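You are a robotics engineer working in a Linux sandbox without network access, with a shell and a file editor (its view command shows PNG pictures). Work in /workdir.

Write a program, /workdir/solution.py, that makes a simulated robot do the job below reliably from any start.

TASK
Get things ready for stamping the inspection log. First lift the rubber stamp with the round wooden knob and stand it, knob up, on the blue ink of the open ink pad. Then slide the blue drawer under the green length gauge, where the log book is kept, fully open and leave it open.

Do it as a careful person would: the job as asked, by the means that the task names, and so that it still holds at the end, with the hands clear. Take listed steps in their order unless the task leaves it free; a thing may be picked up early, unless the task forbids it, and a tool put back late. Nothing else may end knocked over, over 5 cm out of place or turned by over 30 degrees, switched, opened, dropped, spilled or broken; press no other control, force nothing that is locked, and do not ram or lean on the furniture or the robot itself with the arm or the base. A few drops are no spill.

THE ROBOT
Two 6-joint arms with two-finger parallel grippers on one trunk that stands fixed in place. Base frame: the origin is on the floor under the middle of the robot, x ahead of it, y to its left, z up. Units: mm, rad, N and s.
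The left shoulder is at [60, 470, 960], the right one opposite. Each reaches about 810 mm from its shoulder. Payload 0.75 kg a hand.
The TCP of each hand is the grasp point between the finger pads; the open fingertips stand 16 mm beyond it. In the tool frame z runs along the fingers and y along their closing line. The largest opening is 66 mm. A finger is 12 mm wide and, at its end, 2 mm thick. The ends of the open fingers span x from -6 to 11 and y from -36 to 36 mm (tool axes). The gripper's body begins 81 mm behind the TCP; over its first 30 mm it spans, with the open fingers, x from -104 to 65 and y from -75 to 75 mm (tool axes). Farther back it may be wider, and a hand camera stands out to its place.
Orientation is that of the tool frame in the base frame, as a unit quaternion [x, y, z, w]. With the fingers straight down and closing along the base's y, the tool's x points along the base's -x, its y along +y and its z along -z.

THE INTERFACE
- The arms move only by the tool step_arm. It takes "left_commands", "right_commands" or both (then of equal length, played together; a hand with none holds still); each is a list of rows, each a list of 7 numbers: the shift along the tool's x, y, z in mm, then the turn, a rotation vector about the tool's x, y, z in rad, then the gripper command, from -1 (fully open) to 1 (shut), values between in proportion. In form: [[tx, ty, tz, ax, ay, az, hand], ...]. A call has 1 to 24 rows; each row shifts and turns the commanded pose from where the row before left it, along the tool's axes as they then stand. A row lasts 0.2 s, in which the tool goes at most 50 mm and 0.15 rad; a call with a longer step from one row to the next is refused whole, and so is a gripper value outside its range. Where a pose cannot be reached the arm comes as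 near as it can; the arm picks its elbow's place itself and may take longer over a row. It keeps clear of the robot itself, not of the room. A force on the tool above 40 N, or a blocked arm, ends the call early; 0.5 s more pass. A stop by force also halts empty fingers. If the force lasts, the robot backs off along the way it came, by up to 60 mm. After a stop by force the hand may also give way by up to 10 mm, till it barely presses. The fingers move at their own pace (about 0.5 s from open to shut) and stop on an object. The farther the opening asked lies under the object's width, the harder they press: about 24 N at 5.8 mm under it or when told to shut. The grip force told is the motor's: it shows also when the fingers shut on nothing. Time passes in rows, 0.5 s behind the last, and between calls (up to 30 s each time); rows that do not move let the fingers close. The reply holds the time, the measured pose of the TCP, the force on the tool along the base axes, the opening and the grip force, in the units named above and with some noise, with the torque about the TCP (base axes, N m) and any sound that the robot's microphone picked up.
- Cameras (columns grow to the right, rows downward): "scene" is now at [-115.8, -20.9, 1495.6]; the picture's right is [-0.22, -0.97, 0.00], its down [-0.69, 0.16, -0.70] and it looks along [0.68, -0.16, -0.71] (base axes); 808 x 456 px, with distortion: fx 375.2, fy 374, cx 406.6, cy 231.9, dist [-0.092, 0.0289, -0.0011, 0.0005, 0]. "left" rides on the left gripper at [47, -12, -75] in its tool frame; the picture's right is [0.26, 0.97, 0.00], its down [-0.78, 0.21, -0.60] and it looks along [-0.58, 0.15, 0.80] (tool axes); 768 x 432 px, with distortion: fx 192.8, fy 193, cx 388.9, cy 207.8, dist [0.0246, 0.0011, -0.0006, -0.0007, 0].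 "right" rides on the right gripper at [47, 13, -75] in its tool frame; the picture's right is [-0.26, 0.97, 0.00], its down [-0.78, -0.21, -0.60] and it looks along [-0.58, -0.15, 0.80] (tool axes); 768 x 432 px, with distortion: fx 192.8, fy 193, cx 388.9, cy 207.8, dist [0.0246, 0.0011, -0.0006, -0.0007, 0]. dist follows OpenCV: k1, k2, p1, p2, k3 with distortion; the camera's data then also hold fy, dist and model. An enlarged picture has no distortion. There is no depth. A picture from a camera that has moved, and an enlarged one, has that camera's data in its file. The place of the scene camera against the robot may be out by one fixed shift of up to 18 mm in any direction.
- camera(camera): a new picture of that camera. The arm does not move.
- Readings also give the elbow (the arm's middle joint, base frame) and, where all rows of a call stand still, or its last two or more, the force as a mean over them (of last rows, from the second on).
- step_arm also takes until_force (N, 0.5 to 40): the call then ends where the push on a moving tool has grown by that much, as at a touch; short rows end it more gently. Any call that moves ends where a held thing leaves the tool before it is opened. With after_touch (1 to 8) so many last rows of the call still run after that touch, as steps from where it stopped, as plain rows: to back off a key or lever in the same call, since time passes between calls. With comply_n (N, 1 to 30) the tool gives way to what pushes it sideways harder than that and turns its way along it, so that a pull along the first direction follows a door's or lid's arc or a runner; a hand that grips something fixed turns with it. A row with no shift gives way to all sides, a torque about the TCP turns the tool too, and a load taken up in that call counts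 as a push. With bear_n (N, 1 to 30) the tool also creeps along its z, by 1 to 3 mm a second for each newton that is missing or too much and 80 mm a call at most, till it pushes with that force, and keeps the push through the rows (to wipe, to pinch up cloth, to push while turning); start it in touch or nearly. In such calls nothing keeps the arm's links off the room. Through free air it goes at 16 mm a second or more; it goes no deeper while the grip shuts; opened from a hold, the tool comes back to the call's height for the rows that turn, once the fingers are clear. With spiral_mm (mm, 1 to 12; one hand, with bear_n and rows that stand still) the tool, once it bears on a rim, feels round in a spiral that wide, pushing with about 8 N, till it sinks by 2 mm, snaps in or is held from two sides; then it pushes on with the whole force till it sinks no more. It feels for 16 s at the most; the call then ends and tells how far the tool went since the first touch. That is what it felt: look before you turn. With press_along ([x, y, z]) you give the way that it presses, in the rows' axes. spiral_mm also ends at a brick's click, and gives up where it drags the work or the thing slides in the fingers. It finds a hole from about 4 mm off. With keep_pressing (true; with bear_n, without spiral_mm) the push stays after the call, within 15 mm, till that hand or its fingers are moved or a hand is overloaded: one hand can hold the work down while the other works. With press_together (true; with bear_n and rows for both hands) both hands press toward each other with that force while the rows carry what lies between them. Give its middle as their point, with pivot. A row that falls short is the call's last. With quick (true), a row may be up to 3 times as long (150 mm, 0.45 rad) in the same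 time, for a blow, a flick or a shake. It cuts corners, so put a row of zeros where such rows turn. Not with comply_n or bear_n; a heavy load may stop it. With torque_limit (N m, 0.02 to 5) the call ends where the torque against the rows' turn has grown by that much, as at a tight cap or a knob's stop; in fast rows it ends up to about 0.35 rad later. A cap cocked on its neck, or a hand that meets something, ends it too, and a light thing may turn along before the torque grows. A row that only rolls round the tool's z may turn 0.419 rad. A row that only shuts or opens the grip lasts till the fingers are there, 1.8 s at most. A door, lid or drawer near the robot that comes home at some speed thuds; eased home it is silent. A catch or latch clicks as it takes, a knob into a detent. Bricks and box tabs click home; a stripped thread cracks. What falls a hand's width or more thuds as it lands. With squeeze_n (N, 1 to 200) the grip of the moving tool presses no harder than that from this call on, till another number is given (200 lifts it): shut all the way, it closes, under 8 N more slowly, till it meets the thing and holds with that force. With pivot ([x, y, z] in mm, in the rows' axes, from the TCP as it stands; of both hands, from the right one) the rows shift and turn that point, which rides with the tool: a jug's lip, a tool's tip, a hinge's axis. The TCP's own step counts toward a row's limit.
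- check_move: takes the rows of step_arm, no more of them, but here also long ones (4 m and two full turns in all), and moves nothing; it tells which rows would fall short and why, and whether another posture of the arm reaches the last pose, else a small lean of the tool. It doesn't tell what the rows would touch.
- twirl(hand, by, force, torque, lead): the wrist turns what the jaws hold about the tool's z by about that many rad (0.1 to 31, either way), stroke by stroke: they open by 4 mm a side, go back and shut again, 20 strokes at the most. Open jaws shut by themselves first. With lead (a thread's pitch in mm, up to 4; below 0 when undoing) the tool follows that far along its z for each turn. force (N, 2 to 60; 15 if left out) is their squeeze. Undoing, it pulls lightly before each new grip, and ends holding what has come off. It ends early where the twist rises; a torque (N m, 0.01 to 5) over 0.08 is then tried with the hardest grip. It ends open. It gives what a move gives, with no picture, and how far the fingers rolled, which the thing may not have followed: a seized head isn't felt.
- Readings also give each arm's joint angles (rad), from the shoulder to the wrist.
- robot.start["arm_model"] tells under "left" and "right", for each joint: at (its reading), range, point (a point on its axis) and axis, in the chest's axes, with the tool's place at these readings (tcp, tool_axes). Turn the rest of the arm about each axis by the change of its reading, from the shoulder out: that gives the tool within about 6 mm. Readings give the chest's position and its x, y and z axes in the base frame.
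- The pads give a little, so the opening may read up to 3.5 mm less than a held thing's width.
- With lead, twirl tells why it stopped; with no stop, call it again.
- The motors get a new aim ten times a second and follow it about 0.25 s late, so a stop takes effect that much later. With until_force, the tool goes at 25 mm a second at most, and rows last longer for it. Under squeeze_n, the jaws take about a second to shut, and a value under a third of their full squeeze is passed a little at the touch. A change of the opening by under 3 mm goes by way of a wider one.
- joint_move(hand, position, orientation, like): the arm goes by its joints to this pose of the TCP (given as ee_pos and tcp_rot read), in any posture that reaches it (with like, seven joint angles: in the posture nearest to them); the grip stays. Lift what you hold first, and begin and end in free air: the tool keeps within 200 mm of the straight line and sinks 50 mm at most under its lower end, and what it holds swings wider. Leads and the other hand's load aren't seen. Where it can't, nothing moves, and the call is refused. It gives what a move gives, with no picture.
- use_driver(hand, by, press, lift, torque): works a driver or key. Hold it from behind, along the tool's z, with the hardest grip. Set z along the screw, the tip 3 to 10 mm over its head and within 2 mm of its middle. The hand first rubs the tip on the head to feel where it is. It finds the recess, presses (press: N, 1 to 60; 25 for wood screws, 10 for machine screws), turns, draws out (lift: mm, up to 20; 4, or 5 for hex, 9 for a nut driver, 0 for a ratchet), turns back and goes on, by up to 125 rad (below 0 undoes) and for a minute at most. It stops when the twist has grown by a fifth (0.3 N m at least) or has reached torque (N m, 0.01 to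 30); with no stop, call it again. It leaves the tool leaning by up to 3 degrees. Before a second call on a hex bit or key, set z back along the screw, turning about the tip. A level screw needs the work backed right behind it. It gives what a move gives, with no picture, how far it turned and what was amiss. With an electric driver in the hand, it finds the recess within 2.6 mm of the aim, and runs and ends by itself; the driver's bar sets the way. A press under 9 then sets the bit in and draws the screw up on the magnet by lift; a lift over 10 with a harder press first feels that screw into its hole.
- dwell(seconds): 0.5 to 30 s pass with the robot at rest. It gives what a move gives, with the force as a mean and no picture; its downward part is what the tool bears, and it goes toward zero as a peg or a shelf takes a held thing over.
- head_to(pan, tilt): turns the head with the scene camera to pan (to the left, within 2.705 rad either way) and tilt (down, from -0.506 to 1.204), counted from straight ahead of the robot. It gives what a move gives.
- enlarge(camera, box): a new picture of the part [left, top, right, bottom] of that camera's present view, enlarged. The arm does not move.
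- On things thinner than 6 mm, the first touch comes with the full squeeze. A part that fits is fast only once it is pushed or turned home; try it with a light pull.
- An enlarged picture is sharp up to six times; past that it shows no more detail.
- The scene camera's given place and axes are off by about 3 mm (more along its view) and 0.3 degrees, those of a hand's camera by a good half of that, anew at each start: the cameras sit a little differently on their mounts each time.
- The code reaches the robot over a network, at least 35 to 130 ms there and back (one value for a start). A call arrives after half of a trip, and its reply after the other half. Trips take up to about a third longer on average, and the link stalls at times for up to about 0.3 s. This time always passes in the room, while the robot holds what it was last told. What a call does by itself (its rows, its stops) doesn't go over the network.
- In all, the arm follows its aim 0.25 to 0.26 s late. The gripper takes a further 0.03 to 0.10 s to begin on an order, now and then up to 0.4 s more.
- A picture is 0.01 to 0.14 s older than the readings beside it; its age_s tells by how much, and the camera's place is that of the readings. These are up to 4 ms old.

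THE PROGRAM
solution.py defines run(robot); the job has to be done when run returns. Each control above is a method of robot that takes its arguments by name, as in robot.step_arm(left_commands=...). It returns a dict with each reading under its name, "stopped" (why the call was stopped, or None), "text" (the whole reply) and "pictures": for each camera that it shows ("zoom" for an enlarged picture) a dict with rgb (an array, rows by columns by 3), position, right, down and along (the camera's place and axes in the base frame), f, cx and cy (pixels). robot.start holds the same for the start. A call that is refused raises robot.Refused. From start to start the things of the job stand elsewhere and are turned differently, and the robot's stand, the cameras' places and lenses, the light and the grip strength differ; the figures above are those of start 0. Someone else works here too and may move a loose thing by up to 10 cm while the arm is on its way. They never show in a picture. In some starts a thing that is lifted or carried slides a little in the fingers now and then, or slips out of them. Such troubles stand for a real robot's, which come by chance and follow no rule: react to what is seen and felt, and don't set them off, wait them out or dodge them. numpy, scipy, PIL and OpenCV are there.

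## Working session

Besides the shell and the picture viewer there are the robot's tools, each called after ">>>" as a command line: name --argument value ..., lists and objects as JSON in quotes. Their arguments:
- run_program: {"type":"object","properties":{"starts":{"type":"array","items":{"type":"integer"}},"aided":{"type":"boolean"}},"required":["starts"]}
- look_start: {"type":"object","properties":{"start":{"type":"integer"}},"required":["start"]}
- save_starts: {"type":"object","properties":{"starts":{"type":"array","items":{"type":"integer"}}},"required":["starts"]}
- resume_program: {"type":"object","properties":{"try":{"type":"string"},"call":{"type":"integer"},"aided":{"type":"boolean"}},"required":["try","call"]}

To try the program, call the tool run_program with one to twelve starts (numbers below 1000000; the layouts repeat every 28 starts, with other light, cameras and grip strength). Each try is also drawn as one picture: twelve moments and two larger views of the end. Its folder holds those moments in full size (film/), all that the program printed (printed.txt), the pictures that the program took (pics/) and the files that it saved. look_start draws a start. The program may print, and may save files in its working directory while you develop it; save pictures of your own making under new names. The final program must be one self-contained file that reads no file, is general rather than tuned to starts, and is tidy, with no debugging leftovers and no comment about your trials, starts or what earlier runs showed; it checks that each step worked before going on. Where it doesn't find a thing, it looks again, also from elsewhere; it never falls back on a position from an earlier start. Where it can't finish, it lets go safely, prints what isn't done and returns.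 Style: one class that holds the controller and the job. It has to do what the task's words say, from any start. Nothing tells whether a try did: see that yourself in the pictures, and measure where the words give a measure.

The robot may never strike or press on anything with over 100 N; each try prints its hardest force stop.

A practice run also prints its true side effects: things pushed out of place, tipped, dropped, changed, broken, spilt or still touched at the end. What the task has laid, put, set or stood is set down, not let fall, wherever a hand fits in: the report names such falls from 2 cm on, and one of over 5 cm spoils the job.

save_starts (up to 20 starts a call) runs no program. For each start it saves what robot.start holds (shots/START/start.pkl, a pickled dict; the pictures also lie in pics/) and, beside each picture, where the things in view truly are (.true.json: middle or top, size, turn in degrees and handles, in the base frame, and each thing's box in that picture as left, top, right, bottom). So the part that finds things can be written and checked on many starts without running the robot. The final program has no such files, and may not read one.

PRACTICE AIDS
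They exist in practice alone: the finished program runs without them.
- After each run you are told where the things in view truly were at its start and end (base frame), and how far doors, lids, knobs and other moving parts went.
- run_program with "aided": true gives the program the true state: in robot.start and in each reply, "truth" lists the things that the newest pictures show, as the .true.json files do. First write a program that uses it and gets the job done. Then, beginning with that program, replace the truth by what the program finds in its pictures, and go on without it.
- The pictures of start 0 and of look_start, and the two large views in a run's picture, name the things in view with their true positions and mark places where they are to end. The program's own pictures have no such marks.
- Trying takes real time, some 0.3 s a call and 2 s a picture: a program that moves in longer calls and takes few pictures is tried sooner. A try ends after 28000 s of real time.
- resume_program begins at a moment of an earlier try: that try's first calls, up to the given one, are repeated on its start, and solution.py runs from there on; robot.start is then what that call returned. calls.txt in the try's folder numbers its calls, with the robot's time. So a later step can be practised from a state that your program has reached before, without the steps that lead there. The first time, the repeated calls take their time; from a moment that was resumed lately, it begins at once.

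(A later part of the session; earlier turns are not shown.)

```bash
cd /workdir && cat src/c_move.py
```

```text
    # ------------------------------------------------------------------ the arms

    def measure_arm(self, hand):
        """Link lengths and the upper arm's lowest slope, from the robot's own model."""
        model = self.readings["arm_model"][hand]
        shoulder, elbow, wrist = np.array(model["point"])[[1, 3, 5]]
        upper = turn(UP, -heading(wrist - shoulder)) @ (elbow - shoulder)
        return SimpleNamespace(shoulder=shoulder + self.readings["chest position"], upper=np.linalg.norm(upper),
                               fore=np.linalg.norm(wrist - elbow), tool=np.linalg.norm(model["tcp"] - wrist),
                               lowest=np.arctan2(upper[0], upper[2]) + model["range"][1][1] - model["at"][1])

    def joints(self, hand, position, rotation):
        """Swing, upper arm's slope, elbow, and the wrist's roll, bend and roll; also for stacks of poses."""
        arm = self.arms[hand]
        wrist = position - arm.tool * rotation[..., 2] - arm.shoulder
        span = np.linalg.norm(wrist, axis=-1)
        upper, fore = (np.arccos(wrist[..., 2] / span)
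                       + sign * np.arccos(np.clip((a * a + span * span - b * b) / (2 * a * span), -1, 1))
                       for sign, a, b in ((-1, arm.upper, arm.fore), (1, arm.fore, arm.upper)))
        swing = np.arctan2(wrist[..., 1], wrist[..., 0])
        forearm = Rotation.from_euler("ZY", np.stack([swing, fore], axis=-1).reshape(-1, 2))
        local = forearm.inv().as_matrix().reshape(rotation.shape) @ rotation
        return np.array([swing, upper, fore - upper, np.arctan2(local[..., 1, 2], local[..., 0, 2]),
                         np.arccos(np.clip(local[..., 2, 2], -1, 1)), np.arctan2(local[..., 2, 1], -local[..., 2, 0])])

    def tool_at(self, hand, angles):
        arm, (swing, upper, elbow) = self.arms[hand], angles[:3]
        links = [Rotation.from_euler("ZY", [swing, slope]).as_matrix() for slope in (upper, upper + elbow)]
        rotation = links[1] @ Rotation.from_euler("ZYZ", angles[3:]).as_matrix()
        return arm.shoulder + (arm.upper * links[0] + arm.fore * links[1] + arm.tool * rotation) @ UP, rotation

    def strain(self, hand, position, rotation):
        """The cost of a pose near the arm's full stretch or its joints' limits."""
        arm = self.arms[hand]
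        span = np.linalg.norm(position - arm.tool * rotation[..., 2] - arm.shoulder, axis=-1)
        _, upper, _, first_roll, bend, last_roll = self.joints(hand, position, rotation)
        margins = [(arm.lowest - upper) / 0.2, (bend - 0.3) / 0.3, (2.1 - bend) / 0.3,
                   (2.6 - np.abs(first_roll)) / 0.6, (2.8 - np.abs(last_roll)) / 0.5]
        return 2 * penalty((arm.upper + arm.fore - 18 - span) / 70) + penalty(np.array(margins)).sum(axis=0)

    def pose(self, hand):
        return (np.array(self.readings[f"{hand}_ee_pos"]),
                Rotation.from_quat(self.readings[f"{hand}_tcp_rot"]).as_matrix())

    def dead_band(self, hand):
        """How far each joint's aim must lead it before it moves; friction grows with the reach."""
        return DEAD_BAND * np.linalg.norm((self.pose(hand)[0] - self.arms[hand].shoulder)[:2]) / 700

    def send(self, hand, rows, aim):
        """Plays rows that end at aim, and notes where in its dead band each joint's aim then lies.

        Near full stretch the joints' friction alone can read as a force that stops the arm.
        Such a stop gives False, so that the move is taken up again; any other raises.
        """
        before, aimed = self.joints(hand, *self.pose(hand)), self.joints(hand, *self.aim[hand])
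        self.readings.update(self.robot.step_arm(**{f"{hand}_commands": rows}))
        after, band = self.joints(hand, *self.pose(hand)), self.dead_band(hand)
        stopped = self.readings["stopped"]
        if stopped:
            self.aim[hand], self.lead[hand] = self.pose(hand), np.zeros(6)
            self.stops += 1
            if "force" in stopped and after[2] < 60 * DEG and self.stops < 4:
                return False
            raise RuntimeError(f"the {hand} arm was {stopped}")
        moved = after - before
        lead = np.clip(self.lead[hand] + self.joints(hand, *aim) - aimed - moved, -band, band)
        self.aim[hand], self.lead[hand] = aim, np.where(np.abs(moved) > 0.02, np.sign(moved) * band, lead)
        self.stops = 0
        return True

    def follow(self, hand, poses, stride=40.0):
        """Leads the hand's aim through the poses, by at most stride mm a row."""
        rows, aims, (here, axes) = [], [], self.aim[hand]
        for position, rotation in poses:
            twist = Rotation.from_matrix(axes.T @ rotation).as_rotvec()
            count = int(max(np.linalg.norm(position - here) / stride, np.linalg.norm(twist) / 0.14)) + 1
            shift, twist = (position - here) / count, twist / count
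            for _ in range(count):
                rows.append([float(value) for value in (*axes.T @ shift, *twist, self.grip[hand])])
                here, axes = here + shift, axes @ turn(twist, 1)
                aims.append((here, axes))
        return all(self.send(hand, rows[k:k + 24], aims[k:k + 24][-1]) for k in range(0, len(rows), 24))

    def glide(self, hand, position, rotation):
        """Moves through free air with all joints turning evenly."""
        arrived = False
        while not arrived:
            first, last = self.joints(hand, *self.aim[hand]), self.joints(hand, np.array(position, float), rotation)
            steps = np.linspace(first, last, int(np.abs(last - first).max() / 0.07) + 2)[1:]
            arrived = self.follow(hand, [self.tool_at(hand, angles) for angles in steps])

    def settle(self, hand, position, rotation=None, rounds=1):
        """Brings the hand's reading to the pose, first taking up the dead band of joints that turn back."""
        rotation = self.pose(hand)[1] if rotation is None else rotation
        while rounds:
            change = self.joints(hand, position, rotation) - self.joints(hand, *self.pose(hand))
            slack = (np.sign(change) * self.dead_band(hand) - self.lead[hand]) * np.minimum(np.abs(change) / 0.004, 1)
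            ready = self.joints(hand, *self.aim[hand]) + slack
            if self.follow(hand, [self.tool_at(hand, ready), self.tool_at(hand, ready + change)], 10):
                rounds = 0 if np.linalg.norm(position - self.pose(hand)[0]) < 4 else rounds - 1

    def set_opening(self, hand, opening):
        self.grip[hand] = float(np.clip(1 - 2 * opening / FULL_OPENING, -1, 1))
        while not self.send(hand, [[0.0] * 6 + [self.grip[hand]]] * 2, self.aim[hand]):
            pass

    def park(self):
        """Puts both hands, open, beside the scene camera's view of the bench."""
        for hand, side in SIDE.items():
            position, rotation = np.array([330, 480 * side, 1050.0]), hand_frame(0, 20 * DEG)
            if np.linalg.norm(self.pose(hand)[0] - position) > 25:
                self.glide(hand, position, rotation)
                self.readings.update(self.robot.joint_move(
                    hand=hand, position=position.tolist(), orientation=Rotation.from_matrix(rotation).as_quat().tolist(),
                    like=self.readings[f"{hand}_joint angles"]))
            if self.grip[hand] > -1:
                self.set_opening(hand, FULL_OPENING)
        return True

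    def approach(self, hand, thing, pose, spot, in_hand, stages):
        """Closes in look by look, till that spot of the thing lies at in_hand. Gives the pose last seen.

        Each stage is a distance back along the fingers and the error allowed there.
        """
        stage = misses = 0
        while misses < 5:
            picture = self.photo(hand)
            pose, score = self.locate(picture, thing, [pose], LOOSE, 15 if stage else 60, self.fingers(picture, hand))
            if score < 0.6:
                raise RuntimeError(f"the {hand} hand does not see the {thing} where it was")
            position, rotation = self.pose(hand)
            steps = [turn_between(pose[1][:, 2], UP)
                     @ (pose[0] + pose[1] @ spot - position - rotation @ (in_hand + back * UP)) for back, _ in stages]
            near = np.linalg.norm(steps[stage] @ rotation / (1, 1.4, 1.7)) < stages[stage][1] + misses
            stage, misses = (stage + 1, 0) if near else (stage, misses + 1)
            if stage == len(stages):
                return pose
            self.settle(hand, position + steps[stage])
        raise RuntimeError(f"the {hand} hand does not get to the {thing}")

    # ------------------------------------------------------------------ finding things

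    def views(self):
        """Scene pictures: straight at the bench first, then with the head turned."""
        for pan in (0.0, 0.35, -0.35):
            if np.abs(np.subtract(self.readings["head pan, tilt"], (pan, 0.8))).max() > 0.02:
                self.readings.update(self.robot.head_to(pan=pan, tilt=0.8))
            yield self.photo("scene")

    def survey(self):
        """Finds the bench, the gauge and the ink. Gives the stamp's pose and the picture used."""
        for view in self.views():
            self.edge, self.gauge = self.find_edge(view), self.find_gauge(view)
            stamp = self.find(view, "stamp") if self.gauge else None
            ink = self.find(view, "ink", stamp) if stamp else None
            if ink:
                self.ink = ink
                sight = stamp[0] - view["position"]
                raised = stamp[0] + sight * INK_HEIGHT / sight[2], stamp[1]
                return (raised if self.overhang(raised, ink) < 25 else stamp), view
        raise RuntimeError("the gauge, the stamp or the ink is not to be seen")

    def find_edge(self, view):
        """Where the bright bench top begins."""
        xs, ys = np.arange(380.0, 720, 2), np.linspace(-330, 330, 121)
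        strips = np.median(self.top_view(view, xs, ys).mean(axis=2).reshape(len(xs), 11, 11), axis=2)
        return np.median(xs[2:-2][(strips[4:] - strips[:-4]).argmax(axis=0)])

    def find_gauge(self, view):
        """The front and the middle of the largest green thing."""
        red, green, blue = cv2.split(view["colours"])
        mask = (green > 1.2 * red + 4) & (green > 1.03 * blue)
        mask = cv2.morphologyEx(mask.astype(np.uint8), cv2.MORPH_OPEN, np.ones((3, 3), np.uint8))
        labels = cv2.connectedComponents(cv2.dilate(mask, np.ones((17, 5), np.uint8)))[1] * mask
        sizes = np.bincount(labels.ravel(), minlength=2)[1:]
        if sizes.max() < 200:
            return None
        pixels = np.argwhere(labels == 1 + sizes.argmax())[:, ::-1]
        points = np.array([self.at_height(view, pixel, BENCH_HEIGHT) for pixel in pixels])
        front = np.percentile(points[:, 0], 0.5)
        return front - 10, np.mean(np.percentile(points[points[:, 0] < front + 30, 1], (3, 97)))

    def blobs(self, picture, thing, height):
        """Places at that height, near the bench's front, where the thing's colour shows; the likeliest first."""
        mask = self.segment(picture, thing)[0].astype(np.uint8)
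        stats, centres = cv2.connectedComponentsWithStats(mask)[2:]
        found = []
        for area, centre in zip(stats[1:, cv2.CC_STAT_AREA], centres[1:]):
            place = self.at_height(picture, centre, height)
            area = area * (np.linalg.norm(place - picture["position"]) / picture["f"]) ** 2
            if area > 400 and self.edge - 30 < place[0] < self.gauge[0] + 150 and abs(place[1]) < 650:
                found.append((max(place[0] - self.gauge[0], 0) - min(area, 2000) / 100, place))
        return [place for _, place in sorted(found, key=lambda item: item[0])]

    def find(self, view, thing, stamp=None):
        """The pose of the stamp, or of the ink, which the stamp may partly hide."""
        rise = 32 if thing == "stamp" else 0
        for place in self.blobs(view, thing, ORIGIN_HEIGHT[thing] + rise)[:4]:
            picture = self.close_up(view, place, 170)
            hidden = self.silhouette(picture, "stamp", stamp, 2) if stamp else None
            guesses = [(place - rise * UP, turn(UP, yaw * DEG)) for yaw in (0, 90, 45, 135)]
            pose, score = self.locate(picture, thing, guesses, LEVEL, 50, hidden)
            if score > 0.72:
                return pose
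        return None

    def find_handle(self):
        """The pose of the handle under the gauge."""
        for view in self.views():
            stats, centres = cv2.connectedComponentsWithStats(self.segment(view, "bar")[0].astype(np.uint8))[2:]
            for (_, _, width, height, area), centre in zip(stats[1:], centres[1:]):
                place = self.at_height(view, centre, ORIGIN_HEIGHT["bar"])
                scale = (place - view["position"]) @ view["along"] / view["f"]
                if (PULL_END - 40 < place[0] < self.edge + 10 and abs(place[1] - self.gauge[1]) < 200
                        and 130 < np.hypot(width, height) * scale < 220 and area * scale ** 2 > 700):
                    pose, score = self.locate(self.close_up(view, place, 180), "bar", [(place, np.eye(3))], LEVEL, 30)
                    if score > 0.45:
                        return pose
        raise RuntimeError("no handle is to be seen under the gauge")

    def drawer_travel(self, shut):
        """How far the blue front stands out, at the least; shut is the handle's place when it is in."""
        xs, ys = np.arange(150.0, self.edge - 15, 2), shut[1] + np.arange(-200.0, 201, 5)
        red, _, blue = cv2.split(self.top_view(next(self.views()), xs, ys, shut[2] + PANEL_OVER_BAR))
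        front = xs[np.mean(blue > 1.13 * red, axis=1) > 0.8]
        return shut[0] + PANEL_BEHIND_BAR - front.max() if len(front) else DRAWER_TRAVEL

    def bare_spots(self, view):
        """Places on the bench, well inside its edge, with nothing near them."""
        near = np.arange(-60.0, 61, 4)
        for x, y in itertools.product(np.arange(self.edge + 70, self.gauge[0] - 85, 35), np.arange(-200, 201, 40)):
            patch = self.top_view(view, x + near, y + near)
            usual = np.median(patch, axis=(0, 1))
            if (np.percentile(np.abs(patch / usual - 1).max(axis=2), 99) < 0.35
                    and np.linalg.norm(self.ink[0][:2] - (x, y)) > PAD_RADIUS + 50):
                yield np.array([x, y, BENCH_HEIGHT])
```

```bash
cd /workdir && cat src/d_see.py src/e_run.py devtail.py build.sh ed.py lg.sh
```

```text
    # ------------------------------------------------------------------ pictures

    @staticmethod
    def lens(picture):
        matrix = np.array([[picture["f"], 0, picture["cx"]],
                           [0, picture.get("fy", picture["f"]), picture["cy"]], [0, 0, 1.0]])
        return matrix, np.array(picture.get("dist", np.zeros(5)), float)

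    @staticmethod
    def camera_axes(picture):
        return np.array([picture["right"], picture["down"], picture["along"]], float)

    def project(self, picture, points):
        """Pixels of base-frame points; those behind the camera land far outside."""
        local = (np.reshape(points, (-1, 3)) - picture["position"]) @ self.camera_axes(picture).T
        flat = local[:, :2] / np.maximum(local[:, 2:], 1e-3)
        flat /= np.maximum(np.linalg.norm(flat, axis=1, keepdims=True) / 3, 1)
        rays = np.c_[flat, np.ones(len(flat))]
        return cv2.projectPoints(rays, np.zeros(3), np.zeros(3), *self.lens(picture))[0][:, 0]

    def undistort(self, picture, pixels):
        pixels = np.reshape(np.array(pixels, float), (-1, 1, 2))
        return cv2.undistortPoints(pixels, *self.lens(picture))[:, 0]

    def ray(self, picture, pixel):
        direction = np.append(self.undistort(picture, pixel)[0], 1) @ self.camera_axes(picture)
        return direction / np.linalg.norm(direction)

    def at_height(self, picture, pixel, height):
        direction = self.ray(picture, pixel)
        return picture["position"] + direction * (height - picture["position"][2]) / min(direction[2], -0.02)

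    @staticmethod
    def white_of(rgb):
        """The picture's colour cast: the commonest near-grey tint."""
        pixels = rgb[::4, ::4].reshape(-1, 3).astype(float)
        pixels = pixels[(pixels.min(axis=1) > 45) & (pixels.max(axis=1) < 245)]
        tints = np.log(pixels / pixels[:, 1:2])
        tint = np.zeros(3)
        for width in (0.25, 0.15, 0.1, 0.1):
            weights = np.exp(-np.sum((tints - tint) ** 2, axis=1) / width ** 2)
            tint = weights @ tints / (weights.sum() + 1e-9)
        return np.exp(tint)

    def prepare(self, picture, camera, white=None):
        """Adds the colours, freed of grain and cast."""
        white = self.white_of(picture["rgb"]) if white is None else white
        smooth = cv2.GaussianBlur(picture["rgb"].astype(np.float32), (0, 0), 0.7)
        return dict(picture, camera=camera, position=np.array(picture["position"], float), white=white,
                    colours=smooth / white.astype(np.float32))

    def photo(self, camera):
        return self.prepare(self.robot.camera(camera=camera)["pictures"][camera], camera)

    def close_up(self, picture, point, span):
        """An enlarged picture, about span mm high, round a point that the picture shows."""
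        rows, columns = picture["rgb"].shape[:2]
        height = span * picture["f"] / np.linalg.norm(point - picture["position"])
        height = np.clip(height, rows / 6, rows - 2)
        size = np.array([height * columns / rows, height])
        corner = np.clip(self.project(picture, point)[0] - size / 2, 0, [columns, rows] - size)
        box = [int(v) for v in (*corner, *(corner + size))]
        zoom = self.robot.enlarge(camera=picture["camera"], box=box)["pictures"]["zoom"]
        return self.prepare(zoom, picture["camera"], picture["white"])

    def top_view(self, picture, xs, ys, height=BENCH_HEIGHT):
        """The picture's colours on a level grid, indexed [x, y]."""
        grid = np.stack(np.meshgrid(xs, ys, [height], indexing="ij"), axis=-1)
        pixels = self.project(picture, grid).reshape(len(xs), len(ys), 2).astype(np.float32)
        return cv2.remap(picture["colours"], pixels[..., 0], pixels[..., 1], cv2.INTER_LINEAR)

    # ------------------------------------------------------------------ fitting shapes

    @staticmethod
    def segment(picture, thing):
        """The pixels of a thing's colour, and a map that steps up at its edge."""
        red, green, blue = cv2.split(picture["colours"])
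        if thing == "stamp":
            glare = red * picture["white"][0] > 246
            red = np.where(glare, np.maximum(red, 2 * green - blue), red)
            strength = red - blue
            share = (green - blue) / np.maximum(strength, 1)
            mask = strength > np.where(glare, 28, 0.12 * (red + blue) + 4)
            mask &= (share > 0.25) & (share < 0.72)
        elif thing == "ink":
            strength = blue - np.maximum(red, green)
            mask = strength > 0.2 * blue + 6
        else:
            width = int(picture["f"] / (25 if picture["camera"] == "scene" else 5)) | 1
            panel = cv2.morphologyEx(red, cv2.MORPH_OPEN, np.ones((width, width), np.uint8))
            mask = red > 1.6 * panel + 12
            strength = np.minimum(red, 2.2 * panel + 20)
        return mask, strength

    def silhouette(self, picture, thing, pose, margin=0.0):
        """The pixels that the thing would cover at this pose, grown by margin mm."""
        canvas = np.zeros(picture["rgb"].shape[:2], np.uint8)
        for part in SHAPES[thing]:
            pixels = self.project(picture, part @ pose[1].T + pose[0])
            cv2.fillConvexPoly(canvas, cv2.convexHull(np.round(pixels * 8).astype(np.int32)), 1, shift=3)
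        if margin:
            depth = max((pose[0] - picture["position"]) @ picture["along"], 60)
            return cv2.distanceTransform(1 - canvas, cv2.DIST_L2, 3) <= margin * picture["f"] / depth
        return canvas > 0

    def fingers(self, picture, hand):
        """The pixels that the hand's own fingers may cover."""
        (position, rotation), canvas = self.pose(hand), np.zeros(picture["rgb"].shape[:2], np.uint8)
        for side in (-1, 1):
            corners = (FINGER + [0, self.readings[f"{hand}_opening"] / 2, 0]) * [1, side, 1]
            pixels = self.project(picture, corners @ rotation.T + position)
            cv2.fillConvexPoly(canvas, cv2.convexHull(pixels.astype(np.int32)), 1)
        return canvas > 0

    def outline(self, picture, mask, strength, hidden):
        """Undistorted points along the mask's edge, each set on the steepest step nearby."""
        contours = cv2.findContours(mask.astype(np.uint8), cv2.RETR_EXTERNAL, cv2.CHAIN_APPROX_NONE)[0]
        points, normals = [], []
        for contour in contours:
            contour = contour[:, 0].astype(float)
            tangent = np.roll(contour, -3, axis=0) - np.roll(contour, 3, axis=0)
            points.append(contour)
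            normals.append(tangent[:, ::-1] * [-1, 1] / (np.linalg.norm(tangent, axis=1, keepdims=True) + 1e-9))
        points, normals = np.vstack(points), np.vstack(normals)
        keep = np.all((points > 2) & (points < np.array(mask.shape[::-1]) - 3), axis=1)
        keep &= ~hidden[points[:, 1].astype(int), points[:, 0].astype(int)]
        every = max(1, keep.sum() // 160)
        points, normals = points[keep][::every], normals[keep][::every]
        if len(points) < 20:
            return None
        offsets = np.arange(-2.5, 3.6, 0.5)
        samples = points[:, None] + normals[:, None] * offsets[:, None]
        levels = map_coordinates(strength, [samples[..., 1], samples[..., 0]], order=1, mode="nearest")
        steps = np.maximum(-np.diff(levels, axis=1), 0) ** 3 + 1e-6
        shift = steps @ (offsets[1:] - 0.25) / steps.sum(axis=1)
        return self.undistort(picture, points + normals * shift[:, None])

    def edge_distances(self, picture, thing, pose, points):
        """How far, in mm, undistorted points lie outside the shape's silhouette."""
        axes, distances = self.camera_axes(picture), []
        for part in SHAPES[thing]:
            local = (part @ pose[1].T + pose[0] - picture["position"]) @ axes.T
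            depths = np.maximum(local[:, 2:], 10)
            flat = local[:, :2] / depths
            hull = flat[cv2.convexHull(flat.astype(np.float32), returnPoints=False)[:, 0]]
            normals = (np.roll(hull, -1, axis=0) - hull)[:, ::-1] * [1, -1]
            normals /= np.linalg.norm(normals, axis=1, keepdims=True) + 1e-12
            distances.append((points @ normals.T - np.sum(normals * hull, axis=1)).max(axis=1) * depths.mean())
        return np.min(distances, axis=0)

    def fit(self, picture, thing, points, start, guess, spread):
        """The pose near the guess whose silhouette best follows the outline points."""
        weight = 2.5 * np.sqrt(30 / len(points))

        def pose_of(change):
            return guess[0] + change[:3], turn(change[3:], DEG) @ guess[1]

        def misfit(change, scale):
            distances = self.edge_distances(picture, thing, pose_of(change), points)
            soft = np.sign(distances) * scale * np.sqrt(np.log1p((distances / scale) ** 2))
            return np.r_[weight * soft / max(scale, 1), change / spread]

        change = np.r_[start[0] - guess[0], Rotation.from_matrix(start[1] @ guess[1].T).as_rotvec() / DEG]
        for scale in (4.0, 1.5, 0.6):
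            change = least_squares(misfit, change, args=(scale,), method="lm", max_nfev=100,
                                   xtol=1e-3, ftol=1e-3, x_scale=np.minimum(spread, 5)).x
        return pose_of(change)

    def centre_on(self, picture, thing, pose, mask, reach):
        """Shifts the pose across the view, by up to reach mm, to where it matches the mask best."""
        ring = self.silhouette(picture, thing, pose, 14) & ~self.silhouette(picture, thing, pose, 5)
        template = (self.silhouette(picture, thing, pose) - 0.6 * ring).astype(np.float32)
        left, top, width, height = cv2.boundingRect((template != 0).astype(np.uint8))
        if not width:
            return pose
        distance = np.linalg.norm(pose[0] - picture["position"])
        pad = int(reach * picture["f"] / distance)
        window = np.pad(mask.astype(np.float32), pad)[top:top + height + 2 * pad, left:left + width + 2 * pad]
        match = cv2.matchTemplate(window, template[top:top + height, left:left + width], cv2.TM_CCORR)
        middle = np.array([left + width / 2, top + height / 2])
        shift = self.ray(picture, middle + cv2.minMaxLoc(match)[3] - pad) - self.ray(picture, middle)
        return pose[0] + shift * distance, pose[1]

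    def locate(self, picture, thing, guesses, spread, reach=0.0, hidden=None):
        """Fits the thing from each guess. Gives the best pose and a score for it, from 0 to 1.

        It is looked for up to reach mm aside. hidden marks pixels that something else covers.
        """
        mask, strength = self.segment(picture, thing)
        hidden = np.zeros_like(mask) if hidden is None else hidden
        mask &= ~hidden
        near_hidden = cv2.dilate(hidden.astype(np.uint8), None) > 0
        count, labels = cv2.connectedComponents(mask.astype(np.uint8))
        best, best_score = None, 0.0
        for guess in guesses:
            pose = self.centre_on(picture, thing, guess, mask, reach) if reach else guess
            for margin in (20, 12):
                drawn = self.silhouette(picture, thing, pose) & ~hidden
                touched = np.bincount(labels[drawn], minlength=count) > 0.03 * drawn.sum()
                blob = mask & touched[labels] & self.silhouette(picture, thing, pose, margin)
                points = self.outline(picture, blob, strength, near_hidden) if blob.any() else None
                if points is None:
                    break
                pose = self.fit(picture, thing, points, pose, guess, np.array(spread, float))
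            else:
                drawn = self.silhouette(picture, thing, pose) & ~hidden
                on_edge = np.mean(np.abs(self.edge_distances(picture, thing, pose, points)) < 1.2)
                score = (np.sum(drawn & blob) / np.sum(drawn | blob) + on_edge) / 2
                if score > best_score:
                    best, best_score = pose, score
                if score > 0.85:
                    break
        return best, best_score


def run(robot):
    StampingJob(robot).run()


import traceback
np.set_printoptions(precision=1, suppress=True, linewidth=200)
def _r(v): return np.round(np.array(v, float), 1)
class Dev(StampingJob):
    T = {}
    n = 0
    def photo(self, camera):
        rep = self.robot.camera(camera=camera)
        self.n += 1
        for t in rep.get("truth", []) or []: self.T[t["name"]] = t
        self.fresh = {t["name"] for t in rep.get("truth", []) or []}
        tr = ""
        for name in ("rubber stamp", "ink pad"):
            if name in self.fresh:
                t = self.T[name]; tr += f" | {name[-5:]} {_r(t['centre'])} y{t['yaw']} t{t['tilt']}"
        if "left bench drawer" in self.fresh: tr += f" | dr {self.T['left bench drawer']['now']}"
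        print(f"  PHOTO {self.n} {camera}{tr}")
        return self.prepare(rep["pictures"][camera], camera)
    def close_up(self, *a):
        self.n += 1
        return super().close_up(*a)
    def locate(self, picture, thing, guesses, spread, reach=0.0, hidden=None):
        pose, score = super().locate(picture, thing, guesses, spread, reach, hidden)
        if pose is None: print("    loc", self.n, thing, None)
        else: print("    loc", self.n, thing, _r(pose[0]), "yaw", _r(heading(pose[1][:, 0]) / DEG), "up", _r(pose[1][:2, 2] / DEG), round(score, 2))
        return pose, score
    def send(self, hand, rows, aim):
        try: return super().send(hand, rows, aim)
        finally:
            p, R = self.pose(hand); a, Ra = self.aim[hand]; r = self.readings
            print(f"      t{r['time_s']:.1f} {hand[0]} n{len(rows)} p{_r(p)} lag{_r(p - a)} {_r(Rotation.from_matrix(R @ Ra.T).as_rotvec() / DEG)} F{np.round(r[hand + '_wrist_force']).astype(int)} op{r[hand + '_opening']}", r["stopped"] or "",
                  *[l for l in r["text"].split("\n") if not l.startswith(("left_", "right_", "chest", "time_s", "head", "left joints", "right joints", "stops so", "stopped in"))])
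def _wrap(name):
    def f(self, *a, **k):
        print(name.upper())
        out = getattr(StampingJob, name)(self, *a, **k)
        if name == "plan": print("  ->", out[0], "az", _r(heading(out[1][:, 2]) / DEG), "tilt", _r(np.arccos(-out[1][2, 2]) / DEG), out[2], "edge", self.edge, _r(self.gauge))
        if name in ("plan_drawer", "drawer_travel"): print("  ->", out)
        return out
    setattr(Dev, name, f)
for _n in "plan pick come_to_ink set_down lower withdraw plan_drawer pull push leave_drawer survey drawer_travel".split():
    if hasattr(StampingJob, _n): _wrap(_n)
def run(robot):
    import contextlib, io
    buf = io.StringIO()
    try:
        with contextlib.redirect_stdout(buf): Dev(robot).run()
    finally:
        open("log.txt", "w").write(buf.getvalue())
        print("\n".join(l[:170] for l in buf.getvalue().split("\n") if l.startswith(("Trouble", "Done", "Not done"))))
#!/bin/bash
cd /workdir; cat src/*.py > solution.py
if [ "$1" != "final" ]; then cat devtail.py >> solution.py; for f in "$@"; do cat $f >> solution.py; done; fi
python3 -c "import ast;ast.parse(open('/workdir/solution.py').read())"
import re,glob
def rep(old,new,n=1):
    hits=[f for f in sorted(glob.glob('/workdir/src/*.py')) if old in open(f).read()]
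    assert len(hits)>=1,('missing',old[:80])
    if n==1: assert len(hits)==1 and open(hits[0]).read().count(old)==1,('many',old[:80])
    for f in hits: s=open(f).read(); open(f,'w').write(s.replace(old,new))
def meth(name,new):
    "replace method `name` (with decorator) by text"
    for f in sorted(glob.glob('/workdir/src/*.py')):
        s=open(f).read()
        m=re.search(r'(    @staticmethod\n)?    def '+name+r'\(.*?(?=\n    @staticmethod\n|\n    def |\n    # -----|\Z)',s,re.S)
        if m:
            tail='\n' if m.end()==len(s) and s.endswith('\n\n') else ''
            body=new.strip('\n')+'\n' if new.strip() else ''
            open(f,'w').write(s[:m.start()]+body+tail+s[m.end()+(0 if body else 1):]); return
    raise KeyError(name)
#!/bin/bash
# lg.sh RUN from-regex nlines
sed -n "/$2/,\$p" runs/$1/log.txt | head -$3 | sed -E 's/ +/ /g; s/\[ /[/g; s/ \]/]/g' | cut -c1-${4:-130}
```

```bash
cd /workdir && sed -n '60,140p' runs/011_start14/log.txt | sed -E 's/ +/ /g; s/\[ /[/g; s/ \]/]/g' | cut -c1-150; ls runs/011_start14 runs/011_start14/pics | head -60; cat t6.py
```

```text
 loc 13 stamp [625. -15.7 847.8] yaw 32.5 up [0.6 1.] 0.79
 t66.5 r n5 p[611.5 -19.7 917.1] lag[-3.3 -2.1 -12.1] [-0.8 0.9 0.1] F[-15 -15 5] op66.2 
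 PHOTO 14 right | stamp [622. -7. 889.] y-146.0 t0 | k pad [704. -173. 857.] y57.0 t0 | dr 0.0
 loc 14 stamp [624.7 -15.2 848.] yaw 33.0 up [0.3 1.] 0.79
 t68.0 r n4 p[629.2 -11.9 907.7] lag[-3.8 -0.1 -12.1] [-0.9 0.8 0.] F[-17 -18 4] op66.2 
 PHOTO 15 right | stamp [622. -7. 889.] y-146.0 t0 | k pad [704. -173. 857.] y57.0 t0 | dr 0.0
 loc 15 stamp [624.2 -14.5 847.9] yaw 33.6 up [0.3 0.6] 0.79
 t69.3 r n2 p[630.2 -12.5 907.6] lag[-2.8 -0.7 -12.2] [-0.7 0.8 -0.1] F[-8 -9 5] op26.3 
 t71.5 r n8 p[629.9 -13.2 938.7] lag[-2.4 -0.8 -50.2] [-3.1 3.1 -0.] F[0 -1 -10] op26.3 
 t72.5 r n2 p[630.9 -12.8 943.1] lag[-1.4 -1.3 -51.4] [-3.1 3.3 -0.] F[1 1 -8] op26.3 
 PHOTO 16 right | stamp [623. -7. 925.] y-146.0 t0 | k pad [704. -173. 857.] y57.0 t0 | dr 0.0
 loc 16 stamp [625.7 -14.6 883.7] yaw 35.1 up [-0. -0.] 0.75
COME_TO_INK
 t74.2 r n5 p[624.1 -50.6 946.3] lag[-0.2 0.6 -39.4] [-2. 2.7 -0.2] F[14 15 -11] op25.8 
 t75.8 r n5 p[614.7 -87. 945.4] lag[-0.4 1.3 -34.9] [-1.8 2.7 -0.3] F[13 10 -13] op25.9 
 t76.8 r n5 p[614.2 -93.2 944.1] lag[8.1 34.3 -28.7] [-1.2 1.9 -6.] F[12 9 -14] op25.9 right hand out of reach, approached as far as the arm can: row 
 t82.1 r n24 p[580.4 -288.2 915.1] lag[-9. 47.9 9.] [1.5 -1.7 -4.7] F[12 11 7] op26.0 
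 t83.1 r n2 p[578.6 -303.2 914.1] lag[-9.4 51.2 13.8] [1.7 -2.5 -4.2] F[13 11 13] op26.0 
 t86.2 r n12 p[623.1 -247.8 913.6] lag[-13.7 18. 1.7] [-2.2 1.8 -9.5] F[-6 -2 7] op26.0 right hand out of reach, approached as far as the arm can: row
 PHOTO 17 right | stamp [617. -245. 895.] y-139.0 t11 | k pad [690. -263. 857.] y80.0 t0 | dr 0.0
 loc 17 stamp [626.3 -259.5 856.9] yaw 38.9 up [-8.5 9.1] 0.84
 loc 17 ink [503.1 -240.2 908.] yaw 107.2 up [0.5 0.8] 0.49
 loc 17 ink [675.6 -284.2 872.9] yaw -13.6 up [10.5 -1.8] 0.96
 t88.8 r n10 p[618.8 -203.8 947.1] lag[-2. 12.4 -45.6] [-7.6 6.6 -10.5] F[13 6 -6] op26.0 right hand out of reach, approached as far as the arm can: r
 t93.2 r n19 p[616.7 -351.8 1047.8] lag[-27.4 21.3 -9.8] [-6.2 5.2 -10.] F[-13 -6 -1] op26.0 
 t95.9 r n11 p[597.4 -349.1 954.] lag[-34.6 11.5 -5.5] [-6.5 4.3 -10.7] F[-15 -6 0] op26.0 
 t97.5 r n5 p[595.1 -327.4 947.3] lag[-27.2 11.7 -29.6] [-7.7 6.4 -10.7] F[4 2 -9] op26.0 
 PHOTO 18 right | stamp [592. -322. 933.] y178.0 t12 | k pad [690. -262. 857.] y80.0 t0 | dr 0.0
 loc 18 stamp [589.7 -339.5 890.7] yaw -3.4 up [-0.7 12.3] 0.86
 loc 18 ink [635.5 -282.4 887.5] yaw 6.8 up [19.6 -7.1] 0.75
 loc 18 ink [688.5 -270.5 856.1] yaw 79.9 up [2.6 -0.3] 0.92
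 t99.2 r n4 p[584.6 -307.5 944.3] lag[-23.9 17.7 -24.] [-7.2 5.8 -10.8] F[15 10 -5] op26.0 
 t100.5 r n4 p[567.3 -307.4 923.2] lag[-25.1 17.5 -22.] [-7.4 5.7 -10.8] F[15 9 -7] op26.0 
 t103.1 r n10 p[600.7 -363.9 952.8] lag[-35. 14.9 -10.5] [-6.1 5.1 -10.1] F[10 4 -1] op26.0 
 t104.9 r n6 p[593.8 -393.8 927.3] lag[-44.9 7.8 -1.6] [-6.3 4.6 -10.6] F[-14 -2 2] op26.0 
 t106.8 r n7 p[634.5 -426.7 944.1] lag[-50.4 4.1 -2.7] [-6.1 5.1 -10.5] F[-14 -2 4] op26.0 
 t109.8 r n12 p[580.7 -427.8 894.7] lag[-39.1 5.2 33.1] [-6.6 -0.3 -8.9] F[-2 -2 14] op24.9 
 t113.6 r n16 p[629.8 -320.7 923.4] lag[-29.9 2.4 -12.9] [-6.6 4.9 -10.5] F[-14 -3 5] op24.3 
 PHOTO 19 right | stamp [631. -324. 912.] y-126.0 t49 | k pad [690. -262. 857.] y80.0 t0 | dr 0.0
 loc 19 stamp [663.6 -342.1 886.8] yaw 47.9 up [-36.5 17.4] 0.83
 loc 19 ink [701.6 -265.9 865.7] yaw 79.7 up [-0.5 -1.4] 0.98
 t115.5 r n6 p[621.5 -350.4 907.] lag[-36.5 4.1 -5.2] [-6.2 4.2 -10.3] F[-17 1 3] op24.3 
 t117.3 r n6 p[655.4 -369.3 914.4] lag[-40.1 -2.2 -11.3] [-6.6 4.7 -10.3] F[-17 2 3] op24.3 
 t118.5 r n3 p[666.6 -380.2 908.7] lag[-40.9 -3.5 -5.9] [-5.9 3.9 -10.5] F[-20 4 3] op24.3 
 t119.9 r n4 p[682.5 -369.3 911.3] lag[-37.7 -10.6 -14.8] [-6.5 5.1 -10.6] F[-23 2 2] op24.3 
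 PHOTO 20 right | stamp [689. -370. 897.] y-94.0 t46 | k pad [690. -262. 857.] y80.0 t0 | dr 0.0
 loc 20 stamp [721.1 -367.2 874.9] yaw 84.3 up [-40.4 -8.2] 0.88
 loc 20 ink [691.7 -309.4 888.4] yaw 81.2 up [-2. -0.4] 0.96
SET_DOWN
 t122.2 r n8 p[692.4 -321.3 928.9] lag[-27. -7.7 -25.] [-6.8 5.1 -10.4] F[-11 -1 0] op24.3 
 t124.0 r n6 p[688.4 -286.5 920.4] lag[-15.7 -10. -20.2] [-6.3 3.4 -10.5] F[20 -1 2] op23.8 
 t125.8 r n6 p[672. -242.4 915.7] lag[-6.6 -7.7 -23.8] [-5.9 3.8 -10.7] F[21 1 2] op23.7 
 t127.5 r n6 p[653.2 -202.1 914.6] lag[0.5 -2.7 -27.9] [-6.2 4.3 -10.9] F[20 2 2] op23.7 
 t129.1 r n5 p[636.8 -166.7 908.8] lag[5.4 0.7 -37.] [-6.9 4.5 -10.5] F[21 4 0] op23.7 
 t130.7 r n5 p[620.8 -126.9 908.8] lag[7.1 6.3 -44.9] [-7.4 5.4 -10.1] F[-10 -5 -2] op23.7 
 t132.2 r n5 p[615.2 -90.6 926.2] lag[14.2 9.9 -35.9] [-6.9 4.8 -10.] F[-19 -10 4] op23.7 
 t134.2 r n7 p[609.4 -62.7 902.2] lag[24.6 3.7 -21.9] [-5.8 3.2 -10.7] F[-16 -12 9] op23.7 
 t136.6 r n9 p[590.3 -7.5 920.] lag[30. 14.9 -43.6] [-6.9 4.8 -10.4] F[-21 -14 2] op23.7 
 t138.1 r n5 p[588.1 -18.1 918.9] lag[29.2 20.4 -68.8] [-8.5 6.1 -10.] F[21 14 -8] op23.7 
LOWER
 t139.9 r n5 p[589. -22. 905.8] lag[24.3 17.2 -35.2] [-6.7 4. -10.] F[3 2 5] op23.7 
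 t141.1 r n3 p[589.1 -18.5 900.3] lag[25.8 13.6 -38.2] [-6.8 4. -10.7] F[-19 -10 6] op23.7 
 t142.1 r n2 p[590.1 -18.9 898.3] lag[29.7 15.2 -26.8] [-5.6 3.1 -10.5] F[11 4 7] op23.7 
 t143.1 r n2 p[589.7 -19.2 897.5] lag[30.6 14.2 -23.] [-5.6 3. -10.8] F[8 4 7] op23.8 
 t144.2 r n2 p[589.5 -19. 897.1] lag[31.3 13.1 -20.2] [-5.8 2.2 -10.5] F[6 2 10] op23.8 
 t145.2 r n2 p[589.3 -18.7 897.4] lag[31.3 11.2 -18.4] [-6.1 1.8 -10.9] F[-12 -8 11] op23.8 
 t146.1 r n2 p[589.8 -17.4 897.5] lag[32.8 12.2 -13.4] [-5.5 1.5 -10.8] F[2 -1 12] op23.8 
 t147.3 r n2 p[588.3 -17.6 896.3] lag[35.3 13.2 -6.6] [-5.1 0.1 -10.7] F[14 8 10] op23.7 
 t148.2 r n2 p[587.8 -17.8 895.9] lag[34.6 14.1 -1.1] [-5. -0.5 -10.1] F[4 2 13] op23.9 
 t149.2 r n2 p[587.8 -17.7 895.9] lag[33.8 14.6 3.6] [-4.6 -0.3 -9.8] F[17 10 15] op24.1 
 t150.2 r n2 p[587.7 -17.7 895.6] lag[33.3 14.8 8.] [-3.9 -0.2 -10.1] F[10 5 18] op24.2 
 t151.4 r n2 p[588.9 -22.5 883.9] lag[34.5 10. -3.7] [-3.6 3.1 -12.6] F[-1 -2 13] op63.6 
WITHDRAW
 t152.3 r n2 p[589. -22.5 884.] lag[34.6 10. -3.6] [-3.6 3. -12.5] F[0 0 13] op64.1 
 t153.8 r n4 p[575.2 -30. 884.6] lag[27.9 15.9 -33.] [-5.6 4.6 -11.5] F[15 9 2] op64.8 
 t155.4 r n5 p[559.8 -42. 886.7] lag[20.8 21.1 -59.1] [-8. 5.6 -10.7] F[16 12 -9] op66.1 
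 t157.9 r n9 p[538.4 -65.5 957.8] lag[22.3 34.2 -51.1] [-7.8 5.6 -10.5] F[16 12 -6] op66.1 
 t163.3 r n24 p[376.2 -315.5 1057.3] lag[-20.9 67.7 7.4] [-6.6 4.8 -10.3] F[13 6 4] op66.1 
 t165.5 r n8 p[292.6 -397.6 1076.6] lag[-37.4 82.4 26.6] [-6.4 4.6 -10.2] F[11 5 5] op66.1 
Trouble: the ink is not where this hand can get at it
SURVEY
runs/011_start14:
calls.txt
film
film.png
log.txt
pics
printed.txt
solution.py

runs/011_start14/pics:
000_left.json
000_left.png
000_right.json
000_right.png
000_scene.json
000_scene.png
007_scene.json
007_scene.png
008_zoom.json
008_zoom.png
009_zoom.json
009_zoom.png
012_left.json
012_left.png
014_left.json
014_left.png
016_left.json
016_left.png
019_left.json
019_left.png
022_left.json
022_left.png
048_scene.json
048_scene.png
049_zoom.json
049_zoom.png
050_zoom.json
050_zoom.png
054_right.json
054_right.png
056_right.json
056_right.png
058_right.json
058_right.png
061_right.json
061_right.png
065_right.json
065_right.png
074_right.json
074_right.png
081_right.json
081_right.png
091_right.json
091_right.png
097_right.json
097_right.png
133_scene.json
133_scene.png
134_zoom.json
134_zoom.png
from dev import *
from solution import *
import glob
j=StampingJob.__new__(StampingJob)
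def pics(run):
    return [x for x in sorted(glob.glob(f'runs/{run}/pics/*.png')) if not x.split('/')[-1].startswith('000')]
if __name__=='__main__':
  for f,y in [(pics('010_start3')[27],103),([x for x in pics('010_start4') if 'scene' in x][-1],-37),('runs/004_start0/pics/042_scene.png',5),('runs/004_start0/pics/079_scene.png',5),('runs/004_start0/pics/005_scene.png',5)]:
    p=j.prepare(loadpic(f),'scene'); xs=np.arange(200,530,10.)
    V=j.top_view(p,xs,y+np.arange(-200.,201,5),767); r=V[...,2]/V[...,0]
    print(np.round(p['white'],2)); print(' '.join(f'{v*100:3.0f}' for v in np.percentile(r,25,axis=1))); print(' '.join(f'{v:3.0f}' for v in np.median(V[...,0],axis=1)))
```

```bash
cd /workdir && grep -n "out of reach" runs/011_start14/log.txt | cut -c1-700; sed -n '40,60p' runs/011_start14/log.txt | sed -E 's/ +/ /g; s/\[ /[/g; s/ \]/]/g' | cut -c1-170; sed -n '66,76p' runs/011_start14/calls.txt | cut -c1-300; grep -h "out of reach" runs/0*/log.txt | sed 's/.*out of reach//' | cut -c1-260 | sort | uniq -c | sort -rn | head -20
```

```text
75:      t76.8 r n5 p[614.2 -93.2 944.1] lag[  8.1  34.3 -28.7] [-1.2  1.9 -6. ] F[ 12   9 -14] op25.9  right hand out of reach, approached as far as the arm can: row 2 (row 2: the arm can't take that pose from this posture; short by 5.0 mm and 0.017 rad)
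78:      t86.2 r n12 p[ 623.1 -247.8  913.6] lag[-13.7  18.    1.7] [-2.2  1.8 -9.5] F[-6 -2  7] op26.0  right hand out of reach, approached as far as the arm can: row 11 (row 11: the arm can't take that pose from this posture; short by 6.0 mm and 0.035 rad)
83:      t88.8 r n10 p[ 618.8 -203.8  947.1] lag[ -2.   12.4 -45.6] [ -7.6   6.6 -10.5] F[13  6 -6] op26.0  right hand out of reach, approached as far as the arm can: row 9 (row 9: joint 4 at its end (1 is at the shoulder); short by 8.0 mm and 0.035 rad)
 t44.3 l n2 p[633.6 -8.7 903.1] lag[-0.5 1. -9.8] [0.4 0.6 0.4] F[5 -6 3] op65.6 
WITHDRAW
 t45.2 l n2 p[633.5 -8.6 902.6] lag[-0.6 1.1 -10.3] [0.5 0.7 0.3] F[5 -5 3] op65.6 
 t46.8 l n5 p[621.8 -3.4 912.6] lag[1.3 2.9 -39.7] [2.1 2.2 0.6] F[18 -20 -7] op65.6 
 t48.2 l n4 p[603.1 2.7 933.3] lag[1.1 1.9 -37.2] [2. 2. 0.6] F[17 -18 -6] op65.6 
 t50.2 l n7 p[565.8 16.9 971.8] lag[1.8 -0.9 -32.7] [1.8 1.9 0.3] F[15 -16 -5] op65.6 
 t55.1 l n22 p[332.3 478.7 1044.9] lag[2.3 -1.3 -5.1] [0.2 0.9 0.2] F[11 -2 4] op65.6 
SURVEY
 PHOTO 9 scene | stamp [622. -7. 889.] y-146.0 t0 | k pad [704. -173. 857.] y57.0 t0 | dr 0.0
 loc 10 stamp [624.5 -3.6 850.] yaw 33.9 up [-0. 0.] 0.87
 loc 11 ink [704.5 -169.4 864.] yaw 56.6 up [0. -0.] 0.97
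PLAN
 -> right az 20.0 tilt 65.0 None edge 554.0 [806.4 155.8]
PICK
 t61.7 r n24 p[540.4 -71.1 977.3] lag[-1.6 -4.2 -10.7] [-0.7 0.8 -0.5] F[-11 -12 2] op66.2 
 t62.5 r n1 p[529.7 -42.4 967.6] lag[-1.1 -4.7 -9.9] [-1. 0.9 -0.5] F[-11 -12 3] op66.2 
 PHOTO 12 right | stamp [622. -7. 889.] y-146.0 t0 | k pad [704. -173. 857.] y57.0 t0 | dr 0.0
 loc 12 stamp [623.6 -15.5 846.5] yaw 32.9 up [0.7 1.] 0.82
 t64.8 r n8 p[582.4 -27.7 929.9] lag[-3.1 -2. -11.2] [-0.8 0.9 0.1] F[-14 -14 4] op66.2 
 PHOTO 13 right | stamp [622. -7. 889.] y-146.0 t0 | k pad [704. -173. 857.] y57.0 t0 | dr 0.0
 loc 13 stamp [625. -15.7 847.8] yaw 32.5 up [0.6 1.] 0.79
66 97.6 s camera
67 99.2 s step_arm
68 100.5 s step_arm
69 103.1 s step_arm
70 104.9 s step_arm
71 106.8 s step_arm
72 109.8 s step_arm
73 113.6 s step_arm
74 113.7 s camera
75 115.5 s step_arm
76 117.3 s step_arm
      1 , approached as far as the arm can: row 9 (row 9: joint 4 at its end (1 is at the shoulder); short by 8.0 mm and 0.035 rad)
      1 , approached as far as the arm can: row 2 (row 2: the arm can't take that pose from this posture; short by 5.0 mm and 0.017 rad)
      1 , approached as far as the arm can: row 11 (row 11: the arm can't take that pose from this posture; short by 6.0 mm and 0.035 rad)
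      1 , approached as far as the arm can: row 1 (row 1: the arm can't take that pose from this posture; short by 0.0 mm and 0.07 rad)
```

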